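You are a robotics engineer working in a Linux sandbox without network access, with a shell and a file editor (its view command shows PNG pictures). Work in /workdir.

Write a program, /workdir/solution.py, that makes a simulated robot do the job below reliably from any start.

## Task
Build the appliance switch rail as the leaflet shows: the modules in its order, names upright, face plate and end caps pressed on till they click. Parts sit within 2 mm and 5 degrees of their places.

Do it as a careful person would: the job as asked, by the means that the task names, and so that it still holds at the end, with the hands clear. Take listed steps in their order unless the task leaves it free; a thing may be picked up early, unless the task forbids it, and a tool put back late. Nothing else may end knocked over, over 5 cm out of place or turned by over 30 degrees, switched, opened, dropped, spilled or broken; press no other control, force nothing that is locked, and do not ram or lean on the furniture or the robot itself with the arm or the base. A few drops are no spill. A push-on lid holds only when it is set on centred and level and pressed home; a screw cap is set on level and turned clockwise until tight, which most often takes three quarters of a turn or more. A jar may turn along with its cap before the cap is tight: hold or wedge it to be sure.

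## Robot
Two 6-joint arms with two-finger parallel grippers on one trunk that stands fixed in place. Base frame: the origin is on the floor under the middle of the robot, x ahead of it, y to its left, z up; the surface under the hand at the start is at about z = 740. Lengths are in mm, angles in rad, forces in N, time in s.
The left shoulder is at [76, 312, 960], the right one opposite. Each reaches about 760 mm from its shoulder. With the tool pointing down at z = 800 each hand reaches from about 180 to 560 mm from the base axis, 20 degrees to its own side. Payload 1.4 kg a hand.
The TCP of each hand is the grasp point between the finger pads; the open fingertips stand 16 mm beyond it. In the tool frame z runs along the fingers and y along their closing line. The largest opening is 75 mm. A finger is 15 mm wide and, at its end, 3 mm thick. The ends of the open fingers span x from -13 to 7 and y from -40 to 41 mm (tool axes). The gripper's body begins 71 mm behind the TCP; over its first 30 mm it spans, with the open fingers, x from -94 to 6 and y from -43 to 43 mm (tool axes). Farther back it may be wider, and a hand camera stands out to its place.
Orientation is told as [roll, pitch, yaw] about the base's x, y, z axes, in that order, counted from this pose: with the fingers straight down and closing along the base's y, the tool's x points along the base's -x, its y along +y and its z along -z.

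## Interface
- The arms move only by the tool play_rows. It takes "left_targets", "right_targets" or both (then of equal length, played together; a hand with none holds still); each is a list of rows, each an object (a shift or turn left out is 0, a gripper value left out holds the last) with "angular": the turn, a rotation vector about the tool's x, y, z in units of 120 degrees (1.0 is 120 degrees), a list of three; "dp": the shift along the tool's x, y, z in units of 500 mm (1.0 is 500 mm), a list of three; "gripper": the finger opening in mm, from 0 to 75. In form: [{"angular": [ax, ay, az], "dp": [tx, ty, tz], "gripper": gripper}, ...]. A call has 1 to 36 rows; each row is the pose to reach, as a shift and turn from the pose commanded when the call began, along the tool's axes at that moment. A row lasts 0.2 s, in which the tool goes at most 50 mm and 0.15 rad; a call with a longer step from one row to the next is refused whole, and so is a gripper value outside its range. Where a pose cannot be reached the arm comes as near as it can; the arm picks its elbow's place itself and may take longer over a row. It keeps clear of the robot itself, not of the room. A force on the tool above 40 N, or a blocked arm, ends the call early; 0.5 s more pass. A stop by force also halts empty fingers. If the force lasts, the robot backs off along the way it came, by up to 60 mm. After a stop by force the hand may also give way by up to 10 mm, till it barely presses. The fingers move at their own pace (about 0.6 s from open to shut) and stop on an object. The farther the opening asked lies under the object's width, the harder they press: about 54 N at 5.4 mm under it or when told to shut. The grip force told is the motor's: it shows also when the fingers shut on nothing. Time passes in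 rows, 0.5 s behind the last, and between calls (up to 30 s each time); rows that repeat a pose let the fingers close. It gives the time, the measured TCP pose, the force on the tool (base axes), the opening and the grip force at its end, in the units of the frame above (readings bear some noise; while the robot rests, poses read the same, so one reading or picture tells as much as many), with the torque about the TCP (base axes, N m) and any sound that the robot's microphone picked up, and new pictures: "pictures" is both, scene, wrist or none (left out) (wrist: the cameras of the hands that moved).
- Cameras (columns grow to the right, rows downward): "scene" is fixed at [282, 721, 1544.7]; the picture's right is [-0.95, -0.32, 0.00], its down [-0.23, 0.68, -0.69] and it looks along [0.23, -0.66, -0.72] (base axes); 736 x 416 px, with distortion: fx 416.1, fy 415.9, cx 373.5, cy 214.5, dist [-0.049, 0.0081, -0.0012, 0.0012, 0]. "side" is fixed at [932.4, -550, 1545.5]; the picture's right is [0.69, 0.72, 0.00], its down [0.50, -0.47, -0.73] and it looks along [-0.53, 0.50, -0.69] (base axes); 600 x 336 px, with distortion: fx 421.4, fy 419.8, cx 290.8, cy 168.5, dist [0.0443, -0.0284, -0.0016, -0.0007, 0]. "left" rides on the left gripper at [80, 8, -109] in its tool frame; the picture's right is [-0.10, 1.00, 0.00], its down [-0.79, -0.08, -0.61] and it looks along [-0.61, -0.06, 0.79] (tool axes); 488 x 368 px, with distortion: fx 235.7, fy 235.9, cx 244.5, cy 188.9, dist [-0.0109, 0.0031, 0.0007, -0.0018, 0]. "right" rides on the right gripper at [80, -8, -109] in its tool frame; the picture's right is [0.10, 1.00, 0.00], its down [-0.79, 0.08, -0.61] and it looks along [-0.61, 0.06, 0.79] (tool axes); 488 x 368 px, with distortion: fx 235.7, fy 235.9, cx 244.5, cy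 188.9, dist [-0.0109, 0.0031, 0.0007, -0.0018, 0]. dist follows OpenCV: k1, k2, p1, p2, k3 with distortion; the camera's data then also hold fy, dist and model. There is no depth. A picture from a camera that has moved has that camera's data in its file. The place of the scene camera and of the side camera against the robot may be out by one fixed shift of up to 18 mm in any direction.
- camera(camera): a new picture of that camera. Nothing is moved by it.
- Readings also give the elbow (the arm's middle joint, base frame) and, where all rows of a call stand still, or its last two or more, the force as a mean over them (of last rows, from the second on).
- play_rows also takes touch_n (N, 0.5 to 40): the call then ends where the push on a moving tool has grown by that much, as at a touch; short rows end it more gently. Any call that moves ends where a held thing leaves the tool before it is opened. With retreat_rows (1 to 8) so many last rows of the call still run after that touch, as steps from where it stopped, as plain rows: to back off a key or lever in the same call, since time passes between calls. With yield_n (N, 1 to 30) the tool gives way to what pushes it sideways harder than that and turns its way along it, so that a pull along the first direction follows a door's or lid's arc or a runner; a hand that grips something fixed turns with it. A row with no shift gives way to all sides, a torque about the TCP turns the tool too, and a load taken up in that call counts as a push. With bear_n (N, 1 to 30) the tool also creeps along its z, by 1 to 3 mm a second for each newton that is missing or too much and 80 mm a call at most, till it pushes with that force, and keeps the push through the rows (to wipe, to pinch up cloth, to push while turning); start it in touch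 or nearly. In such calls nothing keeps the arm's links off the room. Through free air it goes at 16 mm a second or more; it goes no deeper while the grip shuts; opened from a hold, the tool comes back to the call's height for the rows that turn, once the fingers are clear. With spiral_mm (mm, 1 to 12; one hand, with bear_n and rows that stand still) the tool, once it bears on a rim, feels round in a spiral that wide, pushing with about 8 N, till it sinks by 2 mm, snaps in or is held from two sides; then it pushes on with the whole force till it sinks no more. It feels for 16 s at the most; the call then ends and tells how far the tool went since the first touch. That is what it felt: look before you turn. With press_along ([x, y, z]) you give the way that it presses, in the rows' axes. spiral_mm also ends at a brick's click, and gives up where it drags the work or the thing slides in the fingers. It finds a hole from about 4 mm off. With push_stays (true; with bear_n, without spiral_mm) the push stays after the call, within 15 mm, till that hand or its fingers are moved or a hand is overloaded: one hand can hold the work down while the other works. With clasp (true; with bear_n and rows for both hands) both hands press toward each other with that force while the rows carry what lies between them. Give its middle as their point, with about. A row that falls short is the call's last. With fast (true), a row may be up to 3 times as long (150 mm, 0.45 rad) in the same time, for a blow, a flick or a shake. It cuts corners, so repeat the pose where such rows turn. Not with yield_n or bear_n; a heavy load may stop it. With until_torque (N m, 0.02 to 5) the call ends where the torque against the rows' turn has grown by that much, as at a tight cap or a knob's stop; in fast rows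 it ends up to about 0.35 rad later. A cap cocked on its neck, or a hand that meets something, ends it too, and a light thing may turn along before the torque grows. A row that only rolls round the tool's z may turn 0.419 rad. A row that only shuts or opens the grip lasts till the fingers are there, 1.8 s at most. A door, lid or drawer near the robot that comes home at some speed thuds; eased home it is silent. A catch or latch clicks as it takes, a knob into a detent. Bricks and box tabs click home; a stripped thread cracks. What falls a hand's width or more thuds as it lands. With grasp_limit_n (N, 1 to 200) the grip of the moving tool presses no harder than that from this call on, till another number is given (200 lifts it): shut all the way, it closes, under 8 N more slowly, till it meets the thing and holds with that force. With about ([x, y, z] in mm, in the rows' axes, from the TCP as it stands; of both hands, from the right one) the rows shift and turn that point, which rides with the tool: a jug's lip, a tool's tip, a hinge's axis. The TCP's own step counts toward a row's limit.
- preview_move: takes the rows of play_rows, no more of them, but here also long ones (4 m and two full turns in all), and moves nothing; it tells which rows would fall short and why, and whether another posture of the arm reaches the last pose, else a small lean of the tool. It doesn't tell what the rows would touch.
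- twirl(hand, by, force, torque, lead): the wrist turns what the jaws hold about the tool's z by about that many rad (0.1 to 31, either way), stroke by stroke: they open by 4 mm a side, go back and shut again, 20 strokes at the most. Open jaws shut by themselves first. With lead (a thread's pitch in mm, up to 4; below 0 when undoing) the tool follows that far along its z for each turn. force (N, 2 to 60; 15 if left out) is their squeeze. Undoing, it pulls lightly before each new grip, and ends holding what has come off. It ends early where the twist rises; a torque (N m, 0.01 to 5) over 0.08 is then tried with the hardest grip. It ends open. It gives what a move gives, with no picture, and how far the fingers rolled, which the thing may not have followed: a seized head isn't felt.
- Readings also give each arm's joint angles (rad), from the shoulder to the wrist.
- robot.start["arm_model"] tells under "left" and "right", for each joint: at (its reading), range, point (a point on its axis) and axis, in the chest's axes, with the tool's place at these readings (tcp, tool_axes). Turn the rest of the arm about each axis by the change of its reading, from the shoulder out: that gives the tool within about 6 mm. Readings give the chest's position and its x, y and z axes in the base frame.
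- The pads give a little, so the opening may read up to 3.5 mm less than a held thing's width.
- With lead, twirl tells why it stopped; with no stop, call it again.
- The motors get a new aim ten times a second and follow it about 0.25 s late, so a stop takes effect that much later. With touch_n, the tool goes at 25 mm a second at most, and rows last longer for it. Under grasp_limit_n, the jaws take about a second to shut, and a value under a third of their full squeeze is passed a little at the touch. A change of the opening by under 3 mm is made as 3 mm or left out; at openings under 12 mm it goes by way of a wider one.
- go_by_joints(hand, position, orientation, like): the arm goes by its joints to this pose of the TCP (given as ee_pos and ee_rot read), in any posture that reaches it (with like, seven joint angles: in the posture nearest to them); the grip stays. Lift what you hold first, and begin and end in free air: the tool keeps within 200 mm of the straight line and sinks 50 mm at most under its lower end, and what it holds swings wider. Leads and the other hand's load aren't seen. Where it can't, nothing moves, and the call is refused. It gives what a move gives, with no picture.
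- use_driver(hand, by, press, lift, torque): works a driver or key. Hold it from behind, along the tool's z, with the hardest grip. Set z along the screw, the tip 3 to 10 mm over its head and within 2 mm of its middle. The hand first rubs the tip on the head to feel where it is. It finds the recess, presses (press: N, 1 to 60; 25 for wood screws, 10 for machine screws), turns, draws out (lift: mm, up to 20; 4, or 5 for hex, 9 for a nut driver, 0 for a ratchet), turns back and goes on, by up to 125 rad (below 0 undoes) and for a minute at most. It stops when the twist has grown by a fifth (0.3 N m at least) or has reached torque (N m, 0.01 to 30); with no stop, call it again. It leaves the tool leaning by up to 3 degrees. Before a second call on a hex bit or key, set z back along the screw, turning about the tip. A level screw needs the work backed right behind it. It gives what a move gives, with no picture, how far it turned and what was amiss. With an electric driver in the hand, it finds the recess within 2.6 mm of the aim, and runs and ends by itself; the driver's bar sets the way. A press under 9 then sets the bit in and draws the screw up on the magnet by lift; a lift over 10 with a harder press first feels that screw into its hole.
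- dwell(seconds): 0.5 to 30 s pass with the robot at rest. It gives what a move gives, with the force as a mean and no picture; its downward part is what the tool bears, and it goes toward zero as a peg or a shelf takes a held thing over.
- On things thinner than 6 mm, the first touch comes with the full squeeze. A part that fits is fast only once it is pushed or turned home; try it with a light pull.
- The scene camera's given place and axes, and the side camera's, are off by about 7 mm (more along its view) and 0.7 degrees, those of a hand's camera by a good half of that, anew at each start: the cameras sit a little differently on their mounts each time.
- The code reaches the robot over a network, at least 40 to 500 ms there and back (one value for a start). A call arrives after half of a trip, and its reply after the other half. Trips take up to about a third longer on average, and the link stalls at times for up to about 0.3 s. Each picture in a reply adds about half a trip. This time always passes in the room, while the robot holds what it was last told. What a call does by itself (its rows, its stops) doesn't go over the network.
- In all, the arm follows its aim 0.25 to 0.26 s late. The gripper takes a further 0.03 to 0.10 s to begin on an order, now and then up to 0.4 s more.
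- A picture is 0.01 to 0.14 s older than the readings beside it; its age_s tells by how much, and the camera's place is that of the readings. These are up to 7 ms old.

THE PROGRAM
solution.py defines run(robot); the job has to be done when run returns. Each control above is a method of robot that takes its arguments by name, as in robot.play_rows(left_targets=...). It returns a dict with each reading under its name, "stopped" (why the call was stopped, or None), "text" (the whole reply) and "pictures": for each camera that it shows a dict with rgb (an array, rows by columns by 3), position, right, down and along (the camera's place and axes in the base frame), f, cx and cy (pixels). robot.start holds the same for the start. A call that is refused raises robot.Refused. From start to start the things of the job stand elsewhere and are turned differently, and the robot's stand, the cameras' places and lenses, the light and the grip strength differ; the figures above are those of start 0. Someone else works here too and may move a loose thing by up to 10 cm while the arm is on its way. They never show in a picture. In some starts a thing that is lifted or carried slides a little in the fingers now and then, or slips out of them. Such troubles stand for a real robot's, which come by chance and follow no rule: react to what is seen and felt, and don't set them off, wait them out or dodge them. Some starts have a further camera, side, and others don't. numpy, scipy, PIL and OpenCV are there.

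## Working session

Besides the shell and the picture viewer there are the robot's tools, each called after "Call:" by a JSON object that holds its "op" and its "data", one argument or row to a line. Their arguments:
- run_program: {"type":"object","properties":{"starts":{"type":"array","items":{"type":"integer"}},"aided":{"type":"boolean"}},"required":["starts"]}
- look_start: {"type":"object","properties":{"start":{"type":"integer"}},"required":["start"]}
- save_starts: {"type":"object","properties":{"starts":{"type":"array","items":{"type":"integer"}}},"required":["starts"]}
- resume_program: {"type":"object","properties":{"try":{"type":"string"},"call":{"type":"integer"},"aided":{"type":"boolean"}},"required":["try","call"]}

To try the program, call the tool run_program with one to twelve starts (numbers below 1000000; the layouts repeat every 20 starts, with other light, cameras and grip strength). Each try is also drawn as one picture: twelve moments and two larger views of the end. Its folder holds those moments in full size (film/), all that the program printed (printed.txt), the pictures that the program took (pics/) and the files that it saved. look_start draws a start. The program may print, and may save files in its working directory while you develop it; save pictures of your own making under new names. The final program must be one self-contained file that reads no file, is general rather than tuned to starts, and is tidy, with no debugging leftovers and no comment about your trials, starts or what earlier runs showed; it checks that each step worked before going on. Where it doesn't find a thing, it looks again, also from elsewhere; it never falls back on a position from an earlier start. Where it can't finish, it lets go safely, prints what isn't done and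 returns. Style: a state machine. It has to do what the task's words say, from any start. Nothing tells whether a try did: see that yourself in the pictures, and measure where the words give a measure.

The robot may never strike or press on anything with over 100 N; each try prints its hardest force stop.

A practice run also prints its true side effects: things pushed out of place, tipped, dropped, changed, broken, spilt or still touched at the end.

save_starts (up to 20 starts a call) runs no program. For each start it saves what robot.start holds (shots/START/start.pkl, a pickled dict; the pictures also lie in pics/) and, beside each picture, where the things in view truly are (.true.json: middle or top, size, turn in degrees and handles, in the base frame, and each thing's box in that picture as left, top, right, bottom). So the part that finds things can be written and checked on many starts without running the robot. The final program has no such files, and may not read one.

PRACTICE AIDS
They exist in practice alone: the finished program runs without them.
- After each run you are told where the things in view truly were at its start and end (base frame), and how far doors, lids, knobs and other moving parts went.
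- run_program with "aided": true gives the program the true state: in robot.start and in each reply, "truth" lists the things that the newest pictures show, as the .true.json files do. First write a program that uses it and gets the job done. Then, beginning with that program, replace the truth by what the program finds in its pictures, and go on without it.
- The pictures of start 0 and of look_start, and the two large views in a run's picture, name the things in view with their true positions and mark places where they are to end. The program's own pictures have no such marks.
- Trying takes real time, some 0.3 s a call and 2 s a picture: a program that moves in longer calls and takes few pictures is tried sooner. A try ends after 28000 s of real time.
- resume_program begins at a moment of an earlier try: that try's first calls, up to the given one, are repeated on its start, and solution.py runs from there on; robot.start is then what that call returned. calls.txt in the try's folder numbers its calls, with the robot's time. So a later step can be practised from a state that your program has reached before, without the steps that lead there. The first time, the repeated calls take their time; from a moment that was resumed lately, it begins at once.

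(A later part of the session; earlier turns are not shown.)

```bash
cd /workdir; cat src/f_find.py src/g_plan.py
```

```text
# --------------------------------------------------------------------------- finding things


def find_board(view):
    """The board's pose from a fixed camera, and how well its outline fits, from 0 to 1."""
    step, half, band = 5.0, (500.0, 800.0), 20.0
    best = 0.0, None
    wood = view.wood()
    xs, ys = (np.abs(np.arange(-h - band, h + band + 1, step)) - h for h in BOARD_HALF)
    beyond = np.maximum(xs[:, None], ys[None])
    inner, outer = (beyond < 0) & (beyond >= -band), beyond > 0
    template = (inner / inner.sum() - outer / outer.sum()).astype(np.float32)
    for yaw in np.arange(-90, 90, 1.0):
        plane = shift(500, 0, BOARD_Z) @ turn(Z, yaw)
        flat, shown = view.flatten(plane, half, step, wood)
        _, fit, _, (column, row) = cv2.minMaxLoc(cv2.matchTemplate(flat * shown, template, cv2.TM_CCORR))
        if fit > best[0]:
            best = fit, plane @ shift(*(np.array([row, column]) * step + BOARD_HALF + band - half))
    return best


# Tints against pale grey.
TINTS = {"red": (1.07, -0.2, -0.4), "yellow": (0.2, -1.0, -0.05), "green": (-0.58, -0.64, -0.18),
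         "blue": (-0.3, 0.55, -0.24), "pale": (0.02, -0.03, 0.0), "dark": (0.0, 0.02, -0.27),
         "wood": (0.13, -0.23, -0.04), "brown": (0.17, -0.24, -0.4)}


def colours_at(view, points):
    return view.sample(view.project(points)[None], view.rgb)[0].astype(float)


def colour_of(view, part, parts):
    """Name of the colour that the part's faces have in the picture; the board's wood sets the white."""
    index, shape = view.visible(part, parts), part.shape
    rays = carry(inverse(part.world), view.T[:3, 3]) - shape.points[index]
    normals = shape.normals[index]
    facing = np.einsum("nkj,nj->nk", normals, rays) > 0.3 * np.linalg.norm(rays, axis=1, keepdims=True)
    if part.kind == "cap":
        facing &= normals[..., 2] > 0.9
    inside = (shape.points[index, None] - 2.5 * normals[:, ::-1])[facing]
    if len(inside) < 10 or view.wood_tint is None:
        return None
    seen = tint(np.median(colours_at(view, carry(part.world, inside)), axis=0)) - view.wood_tint + TINTS["wood"]
    name = min(TINTS, key=lambda name: np.linalg.norm(seen - TINTS[name]))
    # The black caps gleam on top; the pale modules and the trough's inside are dark in the shade.
    return {("cap", "pale"): "dark", ("module", "dark"): "pale", ("trough", "dark"): "pale"}.get((part.kind, name), name)


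def likely_places(view, shape, plane, half, count):
    """Poses on a patch of the plane in which the shape's top outline fits the picture, best first."""
    step, pad = 1.5, int(shape.radius / 3) + 1
    top = (shape.normals[..., 2].max(1) > 0.9) & (shape.points[:, 2] > shape.high[2] - 7)
    some = np.random.default_rng(0).permutation(np.flatnonzero(top))[:100]
    points, along = shape.points[some], shape.along[some]
    flat, shown = view.flatten(plane @ shift(z=np.median(points[:, 2])), half, step, view.image)
    maps = [cv2.dilate(np.where(shown, strength, np.float32(0.1)), np.ones((3, 3)))[::2, ::2] for strength in edge_strengths(flat)]
    rows, columns = maps[0].shape
    maps = np.pad(np.array(maps), ((0, 0), (pad, pad), (pad, pad)), constant_values=0.1)
    best, best_yaw = np.zeros((2, rows, columns), np.float32)
    for yaw in np.arange(-90, 90, np.degrees(3 / shape.radius)):
        R = turn(Z, yaw)[:3, :3]
        cells = np.round((points @ R.T)[:, :2] / (2 * step)).astype(int) + pad
        directions = direction_of((along @ R.T)[:, :2] * (1, -1))
        fit = sum(maps[k, row:row + rows, column:column + columns] for k, (row, column) in zip(directions, cells))
        best_yaw[fit > best] = yaw
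        best = np.maximum(best, fit)
    peaks = np.argwhere(best == cv2.dilate(best, np.ones((3, 3))))
    peaks = peaks[np.argsort(-best[tuple(peaks.T)])[:count]]
    return [plane @ shift(*(peak * 2 * step - half)) @ turn(Z, best_yaw[tuple(peak)]) for peak in peaks]


def fit_part(views, part, parts, cov, tries):
    """Moves the part about its middle, as far as cov allows, till its edges fit the pictures."""
    middle = part.T @ pose(part.shape.centre)
    scores = [view.scorer([part], parts, middle) for view in views]
    twist = climb(lambda twists: np.mean([score(twists) for score in scores], axis=0), cov, tries)
    part.T = middle @ from_twist(twist) @ pose(-part.shape.centre)


def match_of(view, part, parts):
    """How well the part's edges fit the picture, from 0 to 1."""
    index = view.visible(part, parts)
    if len(index) < 0.25 * len(part.shape.points):
        return 0.0
    _, uv, normal, _ = view.edges(inverse(view.T) @ part.T, part.shape.points[index], part.shape.along[index])
    offset, weight = view.find_edges(uv, normal, 1.1)
    good = weight * (np.abs(offset) < 1)
    if part.shape.radius < 100:
        return good.mean()
    stretch = np.digitize(part.shape.points[index, 1], (-100, 100))
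    return np.mean([(good[stretch == k].sum() + 1) / ((stretch == k).sum() + 4) for k in range(3)])


def overlap(a, b, margin):
    """Whether two parts, seen from above, come within the margin of each other."""
    rectangles = []
    for part in (a, b):
        centre, (width, length), angle = cv2.minAreaRect(carry(part.world, part.shape.points)[:, :2].astype(np.float32))
        rectangles.append((centre, (width + margin, length + margin), angle))
    return cv2.rotatedRectangleIntersection(*rectangles)[0] != cv2.INTERSECT_NONE


def candidates(view, form, plane, half, parts, high, berth=8):
    """Parts of this form that the picture may show on a patch of the plane, each with its match."""
    found = []
    for T in likely_places(view, SHAPES[form], plane, half, 10 if form in LONG else 60):
        part = Part(form, T @ SHAPES[form].rest)
        if not any(overlap(part, other, berth if other.kind in LONG else -6) for other in parts):
            fit_part([view], part, parts + [part], spread6(2.0, high, 0.1, np.degrees(2.5 / part.shape.radius)), 300)
            part.match = match_of(view, part, parts + [part])
            if part.match > 0.4:
                part.colour = colour_of(view, part, parts + [part])
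                found.append(part)
    return found


def find_askew(views, kind, colour, plane, parts):
    """A long part that leans on others or lies on them, or None. The last two pictures look along it."""
    shape, found = SHAPES[kind], []
    wide = np.diag(np.r_[5, 4, 6, np.radians([3, 9, 1.5])] ** 2)
    for view, height in product(views[-2:], (5, 17, 29, 41)):
        for T, lean in product(likely_places(view, shape, plane @ shift(z=height), (130, 130), 3), (-25, 0, 25)):
            part = Part(kind, T @ about(shape.high * Z, turn(Y, lean)), colour)
            fit_part(views, part, [part], wide, 800)
            fit_part(views, part, parts + [part], wide / 8, 400)
            part.match = np.mean(sorted(match_of(view, part, parts + [part]) for view in views)[-3:])
            if part.match > 0.66 and any(colour_of(view, part, parts + [part]) == colour for view in views):
                found.append(part)
    return max(found, key=lambda part: part.match, default=None)


def find_fallen(views, colour, plane, half, parts):
    """The module on the table, the board or the rail that best fits the pictures, whichever way up, or None."""
    ways, found = [("module", 0), ("on its head", 0), *product(("on its side", "on its edge"), (0, 180))], []
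    for view, height, (form, yaw) in product(views, (TABLE_Z - BOARD_Z, 0, GRID_TOP), ways):
        level = plane @ shift(z=height) @ turn(Z, yaw)
        beside = [other for other in parts if carry(other.world, other.shape.high)[2] > level[2, 3] + 3]
        for part in candidates(view, form, level, half, beside, 0.5, -6):
            if part.colour == colour and part.match > 0.45:
                for cov in (spread6(2.5, 2.5, 7, 4), spread6(1, 1, 2.5, 2)):
                    fit_part(views, part, parts + [part], cov, 600)
                matches = [match_of(other, part, parts + [part]) for other in views]
                part.match = sum(matches) / (np.count_nonzero(matches) + 0.3)
                found.append(part)
    return max((part for part in found if part.match > 0.5), key=lambda part: part.match, default=None)


def gland_side(views, trough):
    """1 if the black gland is at the trough's +y end, -1 if at the other, None if an end isn't in view."""
    darkness = []
    for end in (1, -1):
        points = carry(trough.T, [(x, end * y, 20) for x in (-3, 0, 3) for y in (156, 160, 164)])
        shown = [view for view in views if view.clear(view.project(points)).all()]
        if not shown:
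            return None
        darkness.append(np.median([np.median(colours_at(view, points)) for view in shown]))
    return 1 if darkness[0] < darkness[1] else -1


def upside_down(view, module):
    """Whether a coloured module shows its white window, which belongs above the name, on its -x side."""
    def whiteness(side):
        points = [(side * x, y, MODULE_HIGH) for x in (8.5, 9.5, 10.5) for y in (-3, -1, 1, 3)]
        return np.median(colours_at(view, carry(module.T, points)).min(1))

    return whiteness(-1) > 1.25 * whiteness(1)


def leaflet_drawing():
    """How dark the leaflet draws the rail from above, and the map from this picture's pixels to mm."""
    x, y = np.meshgrid(np.arange(-48, 49.0, 3), np.arange(-180, 190.0, 3), indexing="ij")
    body = (np.abs(x) < 26) & (np.abs(y) < 151)
    caps, gland = body & (np.abs(y) > 126), (np.abs(x) < 8) & (np.abs(y - 161) < 10)
    ink = (0.45 * body + 0.55 * caps + gland).astype(np.float32)
    return cv2.GaussianBlur(ink, (0, 0), 1.0), np.array([[0, 3, -48], [3, 0, -180], [0, 0, 1.0]])


def mapped(H, points):
    return cv2.perspectiveTransform(np.array([points], float), H)


def find_drawings(view, ink):
    """Maps from the rail's mm to the pixels of whole drawings that look like it from above, best first."""
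    smooth = cv2.GaussianBlur(ink, (0, 0), 2.0)
    blots = np.argwhere((smooth == cv2.dilate(smooth, np.ones((7, 7)))) & (smooth > 0.6) & (view.mask == 0))[:, ::-1]
    template, to_mm = leaflet_drawing()
    border, slots = list(product((-45, 45), np.linspace(-170, 170, 11))), list(product([0], SLOT_Y))
    found = []
    for a, b in permutations(blots, 2):
        along = (a - b) / (2 * CAP_Y)
        H = np.r_[np.c_[(along[1], -along[0]), along, (a + b) / 2], [Z]]
        paper, drawn = (view.sample(mapped(H, points), ink) for points in (border, slots))
        if 42 < np.linalg.norm(a - b) < 170 and np.median(paper) < 0.1 and drawn.min() > 0.2:
            try:
                fit, H = cv2.findTransformECC(template, ink, (H @ to_mm).astype(np.float32), cv2.MOTION_HOMOGRAPHY,
                                              (cv2.TERM_CRITERIA_COUNT | cv2.TERM_CRITERIA_EPS, 30, 1e-4), None, 1)
            except cv2.error:
                continue
            H = H @ np.linalg.inv(to_mm)
            if fit > 0.92 and view.clear(mapped(H, border)).all():
                found.append((fit, H))
    return [H for _, H in sorted(found, key=lambda entry: -entry[0])]


def read_leaflet(view):
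    """What goes into each slot, from the gland on; None if the picture doesn't show it clearly."""
    rgb = cv2.GaussianBlur(view.rgb, (0, 0), 1.0)
    shade = tint(rgb) - tint(cv2.morphologyEx(cv2.GaussianBlur(rgb, (0, 0), 1.5), cv2.MORPH_CLOSE, np.ones((31, 31))))
    ink = -shade[..., 2] / 0.3
    hues = np.array([TINTS[name][:2] for name in COLOURS])
    hues /= np.linalg.norm(hues, axis=1, keepdims=True)
    for H in find_drawings(view, ink):
        strength = view.sample(mapped(H, [(0, y) for y in SLOT_Y]), shade)[0][:, :2] @ hues.T
        slots = dict(zip(strength.argmax(0), COLOURS))
        clarity = strength.max(0).min() - np.abs(np.delete(strength, list(slots), 0)).max()
        gland, far_end = view.sample(mapped(H, [(0, 161), (0, -161)]), ink)[0]
        if len(slots) == len(COLOURS) and clarity > 0.25 and gland > far_end + 0.5:
            return [slots.get(slot, "pale") for slot in range(len(SLOT_Y))]
    return None


# --------------------------------------------------------------------------- choosing grasps

# For each kind: the fingertips' place, the hand's yaw, its tilts in order of liking (degrees),
# the part's width there and the opening. All are for the left hand; the right one is its mirror image.
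FITTING = {"grid": ((1, 0, 7), 0, (31, 34, 37), 61.1, 75),
           "module": ((0, 0, 36), -90, (10, 5, 14, 0, 18, 21), 30, 46),
           "plate": ((0, 0, 5), -90, (12, 16, 20), 54, 70),
           "cap": ((0, 0, 14.5), -90, (15, 10, 5, 20), 53, 70)}
CARRYING = {"grid": ((1, 56, 7), 0, (33, 36, 39), 61.1, 75),
            "module": ((0, 0, 36), 0, (15, 25, 35), 21, 37),
            "plate": ((-2, 103, 9.5), 0, (33, 36, 39), 43.85, 58),
            "cap": ((0, 0, 16), 0, (15, 25, 35), 23, 39)}
ROLLING = {"on its side": ((25.5, 0, 10), 0, (-42, -38, -34), 30, 46),
           "on its edge": ((25.5, 0, 17), 0, (-42, -38, -34), 21, 38),
           "on its head": ((0, 0, 35), 0, (-38, -34, -30), 35.2, 52)}
PRESSING = {"plate": ((0, -5, PLATE_HIGH), -90, (12, 16, 20), 0, 40),
            "cap": ((0, -5, CAP_HIGH), -90, (15, 10, 5, 20), 0, 26)}
# The fingertips' place, the hand's yaw and the width for carrying a fallen module in two ways.
FETCHING = {"on its side": (((-4, 0, 12), 0, 35.2), ((9.85, 0, 11), 90, MODULE_HIGH)),
            "on its edge": (((-4, 0, 26), 0, 21.4), ((9.85, 0, 18), 90, MODULE_HIGH)),
            "on its head": (((0, 0, 35), 0, 35.2), ((0, 0, 35), 90, 21.4))}
# The form that a quarter roll gives a fallen module, and its pose in that form's frame as it is let go.
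ROLLED = {"on its side": ("module", inverse(FALLEN["on its side"][0])),
          "on its edge": ("module", inverse(FALLEN["on its edge"][0])),
          "on its head": ("on its side", shift(31, 0, 10.4) @ turn(Y, -80))}
AMPLE, SCANT = 0.85, 0.48


def raised(T, height):
    return shift(z=height) @ T


class Grasp:
    """Where an arm's tool stands in the frame of a part that leans by some degrees, and how wide the part is there."""

    def __init__(self, arm, tip, yaw, tilt, lean, width, opening, cost):
        self.arm, self.width, self.opening, self.cost = arm, width, opening, cost
        self.tip = tip + (0.25 * lean, 0, 0)
        self.T = pose(self.tip) @ turn(Y, -lean) @ pointing(yaw, tilt) @ pose(-FINGER_TIP)

    def ease(self, T):
        """How easily the arm holds a part so at the pose T."""
        return min(AMPLE, self.arm.ease(raised(T @ self.T, 10)))

    def free(self, T, others):
        """Whether the open hand keeps off the table and the other parts while the part has the pose T."""
        points = carry(T @ self.T, hand_points(self.opening))
        for other in others:
            local = carry(inverse(other.world), points)
            if np.any(np.all((local > other.shape.low - 1.5) & (local < other.shape.high + 1.5), axis=1)):
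                return False
        return points[:, 2].min() > TABLE_Z


def hand_points(opening):
    """Points on the fingers, the gripper's body and the camera, in the tool frame."""
    points = list(product((-94, -70, -45, -20, 6), (-43, -20, 0, 20, 43), (-71, -101)))
    points += product((70, 95), (-25, 0, 25), (-97, -121))
    for z, share, side in product((16.3, 10, 3, -5, -15, -30, -45), np.linspace(0, 1, 5), (1, -1)):
        back, thick = -5.3 - 0.88 * (16.3 - z), np.interp(z, (-53, -11, 16.3), (25, 7.4, 3))
        points.append((6 + share * (back - 6), side * (opening / 2 + thick + share * (3 - thick)), z))
    return points


def grasps(table, form, arms, turned=0, lean=0):
    tip, yaw, tilts, width, opening = table[form]
    return [Grasp(arm, carry(turn(Z, turned), np.multiply(tip, (1, arm.sign, 1))), yaw * arm.sign + turned, tilt, lean,
                  width, opening, 0.025 * rank) for arm in arms for rank, tilt in enumerate(tilts)]


class Plan:
    """A part, how to grip it, and in which pose to put it down if it can't go straight to its seat."""

    def __init__(self, merit, part, grasp, spot=None):
        self.merit, self.part, self.grasp, self.spot = merit, part, grasp, spot
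        self.rolls = False


def direct_plans(part, seat, arms, others):
    for grasp in grasps(FITTING, part.kind, arms):
        ease = min(grasp.ease(part.T), grasp.ease(seat))
        if ease > SCANT and grasp.free(part.T, others):
            yield Plan(ease - grasp.cost, part, grasp)


def free_spots(part, others, board):
    """Poses in which the part can stand on the table in front of the board."""
    places = product((170, -170), (0,)) if part.kind in LONG else product((-55, 0, 55, -120, 120), range(-135, 181, 45))
    spots = [board.T @ shift(-BOARD_HALF[0] - 53, y, TABLE_Z - BOARD_Z) @ turn(Z, yaw) for y, yaw in places]
    return [spot for spot in spots if not any(overlap(Part(part.form, spot), other, 15) for other in others)]


def spot_plans(part, firsts, attitude, seconds, others, board):
    """Ways to put the part on a free spot in some attitude with a first grasp, such that a second one can follow."""
    def usable(choice, T):
        eases = [(grasp.ease(T), grasp) for grasp in choice if grasp.free(T, others)]
        return [(ease, grasp) for ease, grasp in eases if ease > STRAIGHTEST_ELBOW]

    firsts = usable(firsts, part.T)
    for spot in free_spots(part, others, board) if firsts else []:
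        onward = max((ease - grasp.cost for ease, grasp in usable(seconds, spot)), default=0)
        if onward > EASY:
            landing, (distance, angle) = spot @ attitude, gap(part.T, spot)
            for ease, grasp in firsts:
                ease = min(ease, grasp.ease(landing))
                if ease > STRAIGHTEST_ELBOW and grasp.free(landing, others):
                    yield Plan(ease + onward - grasp.cost - distance / 5000 - angle / 1000, part, grasp, landing)


def relay_plans(part, seat, arms, others, board):
    """Ways to stand the part where it can be fitted from. One that lies askew lands leaning, on its lower edge."""
    tables, lean = ([CARRYING], np.clip(lean_of(part.T), -30, 30)) if part.askew else ([FITTING, CARRYING], 0)
    firsts = [grasp for table, turned in product(tables, (0, 180)) for grasp in grasps(table, part.kind, arms, turned, lean)]
    seconds = [grasp for grasp in grasps(FITTING, part.kind, arms) if grasp.ease(seat) > SCANT]
    return spot_plans(part, firsts, about((np.sign(lean) * part.shape.high[0], 0, 0), turn(Y, lean)), seconds, others, board)


def fetching_plans(part, arms, others, board):
    """Ways to lay a fallen module where it can be rolled."""
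    firsts = [Grasp(arm, np.array(tip), yaw + turned, tilt, 0, width, width + 17, tilt / 400)
              for arm, (tip, yaw, width), turned, tilt in product(arms, FETCHING[part.form], (0, 180), (10, 20, 30, 40))]
    return spot_plans(part, firsts, part.shape.rest, grasps(ROLLING, part.form, arms), others, board)


def rolling_plans(part, arms, others, board):
    """Ways to give a fallen module a quarter roll toward upright. The hand comes in low, so it needs the open table."""
    form, attitude = ROLLED[part.form]
    firsts = grasps(ROLLING, part.form, arms) if part.T[2, 3] < TABLE_Z + 5 else []
    for plan in spot_plans(part, firsts, attitude, grasps(ROLLING if form in FALLEN else FITTING, form, arms), others, board):
        plan.merit, plan.rolls = plan.merit + AMPLE, True
        yield plan
```

```bash
cd /workdir; cat src/h_hand.py
```

```text
# --------------------------------------------------------------------------- handling

FAINT_MATCH = 0.5
# Height of a carried part's underside; it allows for the arm sagging on the way.
CARRY_Z = TABLE_Z + 105


def travel(arm, goal, height, grip=None):
    """Goes to goal by way of the given height of the TCP."""
    def over(T):
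        return arm.eased(raised(T, max(0.0, height - T[2, 3])))

    waypoints = [over(T) for T in (arm.tool, goal) if T[2, 3] < height - 3]
    if arm.held and arm.tool[2, 3] < height - 30:
        waypoints.insert(0, arm.eased(raised(arm.tool, 14)))
    if np.linalg.norm(arm.tool[:2, 3] - goal[:2, 3]) < 10 and gap(arm.tool, goal)[1] < 15:
        waypoints = []
    arm.move(*waypoints, arm.eased(goal), grip=grip)


def back_off(arm, height=35):
    arm.move(arm.eased(raised(arm.tool, height)), pace=14)
    arm.settle()


def home_in(arm, goal, tolerance, part):
    """Moves and looks till the tool is at goal(), which each look may change."""
    for _ in range(4):
        arm.move(goal(), pace=14)
        view = arm.look()
        if part.match < FAINT_MATCH:
            raise Lost(part)
        distance, angle = gap(arm.tool, goal())
        if distance < tolerance and angle < 1.5:
            break
    if distance > tolerance + 2.5:
        raise Trouble(f"the {arm.side} hand doesn't get into place with the {part.name}")
    return view


def approach(arm, part, grasp):
    """Brings the open hand over a part and returns the picture from there."""
    travel(arm, raised(part.T @ grasp.T, 35), 860, grip=grasp.opening)
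    view = arm.look()
    if part.match < FAINT_MATCH:
        raise Lost(part)
    if gap(arm.tool, raised(part.T @ grasp.T, 35))[0] > 5:
        view = home_in(arm, lambda: arm.eased(raised(part.T @ grasp.T, 25)), 3.0, part)
    return view


def take(arm, part, grasp):
    """Lowers the hand onto a part and grips it."""
    home_in(arm, lambda: part.T @ grasp.T, 2.2, part)
    arm.grip(0)
    if arm.opening < 5:
        raise Lost(part)
    if abs(arm.opening - grasp.width + 1) > 3.5:
        raise Trouble(f"the fingers didn't close on the {part.name}")
    held = inverse(arm.tool) @ part.T
    closing = held[:3, :3] @ grasp.T[:3, 1]
    middle = carry(held, grasp.tip)
    part.T = shift(y=-middle[1]) @ about(middle, pose(R=rotation(np.cross(closing, Y)))) @ held
    part.holder, arm.held = arm, part
    arm.belief.enter(part, in_grip(part, 0.4, 0.6, 0.4, 0.8))


def bring(arm, T):
    """Carries the held part over the others to the pose T."""
    part = arm.held
    travel(arm, T @ inverse(part.T), CARRY_Z + arm.tool[2, 3] - part.world[2, 3])
    arm.belief.loosen(part, in_grip(part, 0.1, 0.8, 0.2, 1.2))
    arm.look()


def hover(arm, goal, tolerance):
    """Holds the part at goal() over the rail, and makes sure that the rail is there."""
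    part = arm.held
    home_in(arm, lambda: goal() @ inverse(part.T), tolerance, part)
    rail = [other for other in arm.belief.parts if other.kind == "trough" or other.base]
    if mean_match(rail) < FAINT_MATCH:
        raise Lost(next(other for other in rail if not other.base))


def note_resting(arm, height, cov):
    """From now on the held part is taken to rest below the hand, level and at this height."""
    part, now = arm.held, arm.held.world
    part.T = shift(now[0, 3], now[1, 3], height) @ turn(Z, heading(now)) @ part.shape.rest
    part.holder, part.askew, arm.held = None, False, None
    arm.belief.enter(part, cov)


def let_go(arm, opening, height):
    """Opens the fingers and backs off; the part stays on a level support at this height."""
    flat = 4.0 if arm.held.askew else 1.0
    note_resting(arm, height, spread6(flat, 0.2, 0.1, np.degrees(0.7 * flat / arm.held.shape.radius)))
    arm.grip(opening)
    back_off(arm)
    arm.look()


def lead(arm, stages, pushed=(0, 0, 0)):
    """Leads the held part, or else the tool, through (pose, force, rows) stages."""
    handle = arm.held.T if arm.held else np.eye(4)
    start, pushed = arm.tool @ handle, np.asarray(pushed, float)
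    poses, forces = [], []
    for T, force, rows in stages:
        for share in np.arange(1, rows + 1) / rows:
            poses.append(blend(start, T, share) @ inverse(handle))
            push = pushed + (force - pushed) * share
            forces.append(np.r_[push, np.cross(carry(poses[-1], FINGER_TIP) - poses[-1][:3, 3], push)])
        start, pushed = T, force
    arm.follow(poses, forces)


def cornered(mouth, corner, back, height, roll, pitch):
    """A part's pose with its corner lowest, drawn back from the mouth's corner by (x, y) mm."""
    side = np.sign(corner)
    lean = turn(Y, side[0] * roll) @ turn(X, -side[1] * pitch)
    return mouth @ shift(-side[0] * back[0], -side[1] * back[1], height) @ about(corner, lean)


def set_down(arm, plan):
    """Puts the held part on its spot on the table."""
    part, T = arm.held, plan.spot
    bring(arm, raised(T, 15))
    lead(arm, [(raised(T, 2), 0 * Z, 3), (raised(T, -2), -1.5 * Z, 3), (raised(T, -2), -1.5 * Z, 1)])
    lead(arm, [(part.world, 0 * Z, 2)])
    part.askew |= part.form in FALLEN
    if plan.rolls:
        part.form, attitude = ROLLED[part.form]
        part.T = part.T @ inverse(attitude)
    let_go(arm, plan.grasp.opening, TABLE_Z)


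def fit_grid(arm, seat, end):
    """Dips one corner of the grid into the trough, draws it against the walls and levels it."""
    corner = np.array([23.5, 125 * arm.sign, 0])

    def at(back, height, roll, pitch):
        return cornered(seat() @ shift(z=GRID_SINK), corner, back, height, roll, pitch)

    bring(arm, at((4, 5), 30, 0, 0))
    hover(arm, lambda: at((4, 5), 5, 8, 1.2), 2.0)
    across, along = (seat()[:3, :3] * np.sign(corner)).T[:2]
    lead(arm, [(at((4, 5), -5, 8, 1.2), -1.5 * Z, 5), (at((4, 0), -5, 8, 1.2), 4 * along - 1.5 * Z, 5),
               (at((4, 0), -5, 8, -0.3), 4 * along - 2 * Z, 4), (at((0, 0), -5, 8, 0), 3 * (across + along) - 2 * Z, 5),
               (at((0, 0), -6, 0, 0), 3 * (across + along - Z), 5), (seat(), -7 * Z, 4), (seat(), -Z, 4)])


def fit_module(arm, seat, end):
    """Dips one corner of the module into its window, draws it into the window's corner and levels it."""
    corner = np.array([-17.6, 10.7 * arm.sign, 0])

    def at(back, height, roll, pitch):
        return cornered(seat() @ shift(z=MODULE_SINK), corner, (back, back), height, roll, pitch)

    bring(arm, at(4.5, 24, 6, 9))
    hover(arm, lambda: at(4.5, 5, 6, 9), 1.8)
    inward = seat()[:3, :3] @ np.sign(corner)
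    lead(arm, [(at(4.5, -4, 6, 9), -1.5 * Z, 4), (at(4, -4, 6, 9), -2 * Z, 1), (at(0, -5, 6, 9), 2.5 * inward - 2 * Z, 5),
               (at(0, -8, 4, 6), 2 * inward - 2 * Z, 3), (at(0, -12, 0, 0), inward - 2 * Z, 3),
               (seat(), -2 * Z, 4), (seat(), -6 * Z, 2), (seat(), -Z, 3)])


def fit_plate(arm, seat, end):
    """Leans the plate so that the near edges of its windows slip down beside the modules' heads first."""
    def at(back, height, roll):
        return seat() @ shift(-back, 0, 12.2 + height) @ about((-15.7, 0, 11.5), turn(Y, -roll))

    bring(arm, at(2.5, 22, 8))
    hover(arm, lambda: at(2.5, 4, 8), 1.2)
    across, along = seat()[:3, :2].T
    touching = at(2.5, -3, 8)
    lead(arm, [(at(2.5, -2, 8), -Z, 4), (touching, 2.5 * along - 2 * Z, 3), (touching, -2.5 * along - 2 * Z, 6),
               (touching, 2.5 * along - 2 * Z, 6), (touching, -2 * Z, 3), (at(0, -4, 8), 3 * across - 2 * Z, 5),
               (at(0, -6, 0), 2 * across - 3 * Z, 5), (at(0, -8, 0), -2.5 * across - 3 * Z, 5), (seat(), -3 * Z, 4)])


def fit_cap(arm, seat, end):
    """Stands the cap on its pins and zigzags it along the face plate's end till they drop into their holes."""
    def at(back, out, height):
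        return seat() @ shift(back, out * end, PIN_LONG + height)

    bring(arm, at(4, 1.5, 20))
    hover(arm, lambda: at(4, 1.5, 5), 2.0)
    across, outward = seat()[:3, 0], end * seat()[:3, 1]
    zigzag = [(at(back, 1.75 * side - 0.25, -3), 2 * side * outward - 0.7 * across - 2.5 * Z, 4)
              for back, side in zip(range(4, -5, -1), cycle((-1, 1)))]
    lead(arm, [(at(4, 1.5, -2), -Z, 4), *zigzag, (at(0, 0, -5), -2.5 * Z, 4), (at(0, 0, -9), -3 * Z, 4)])


def press_on(arm, part, grasp):
    """Pushes a part down with the fingertips, harder if it doesn't click, and backs off."""
    travel(arm, raised(part.world @ grasp.T, 22), 860, grip=grasp.opening)
    home_in(arm, lambda: raised(part.world @ grasp.T, 13), 1.8, part)
    touching, clicks, pushed = part.world @ grasp.T, arm.clicks, -18 * Z
    lead(arm, [(touching, -1.5 * Z, 5), (touching, pushed, 8), (touching, pushed, 2)])
    if arm.clicks == clicks:
        arm.bear(29)
        pushed = -25 * Z
    lead(arm, [(arm.tool, 0 * Z, 6), (arm.tool, 0 * Z, 1)], pushed)
    back_off(arm)
    arm.look()
```

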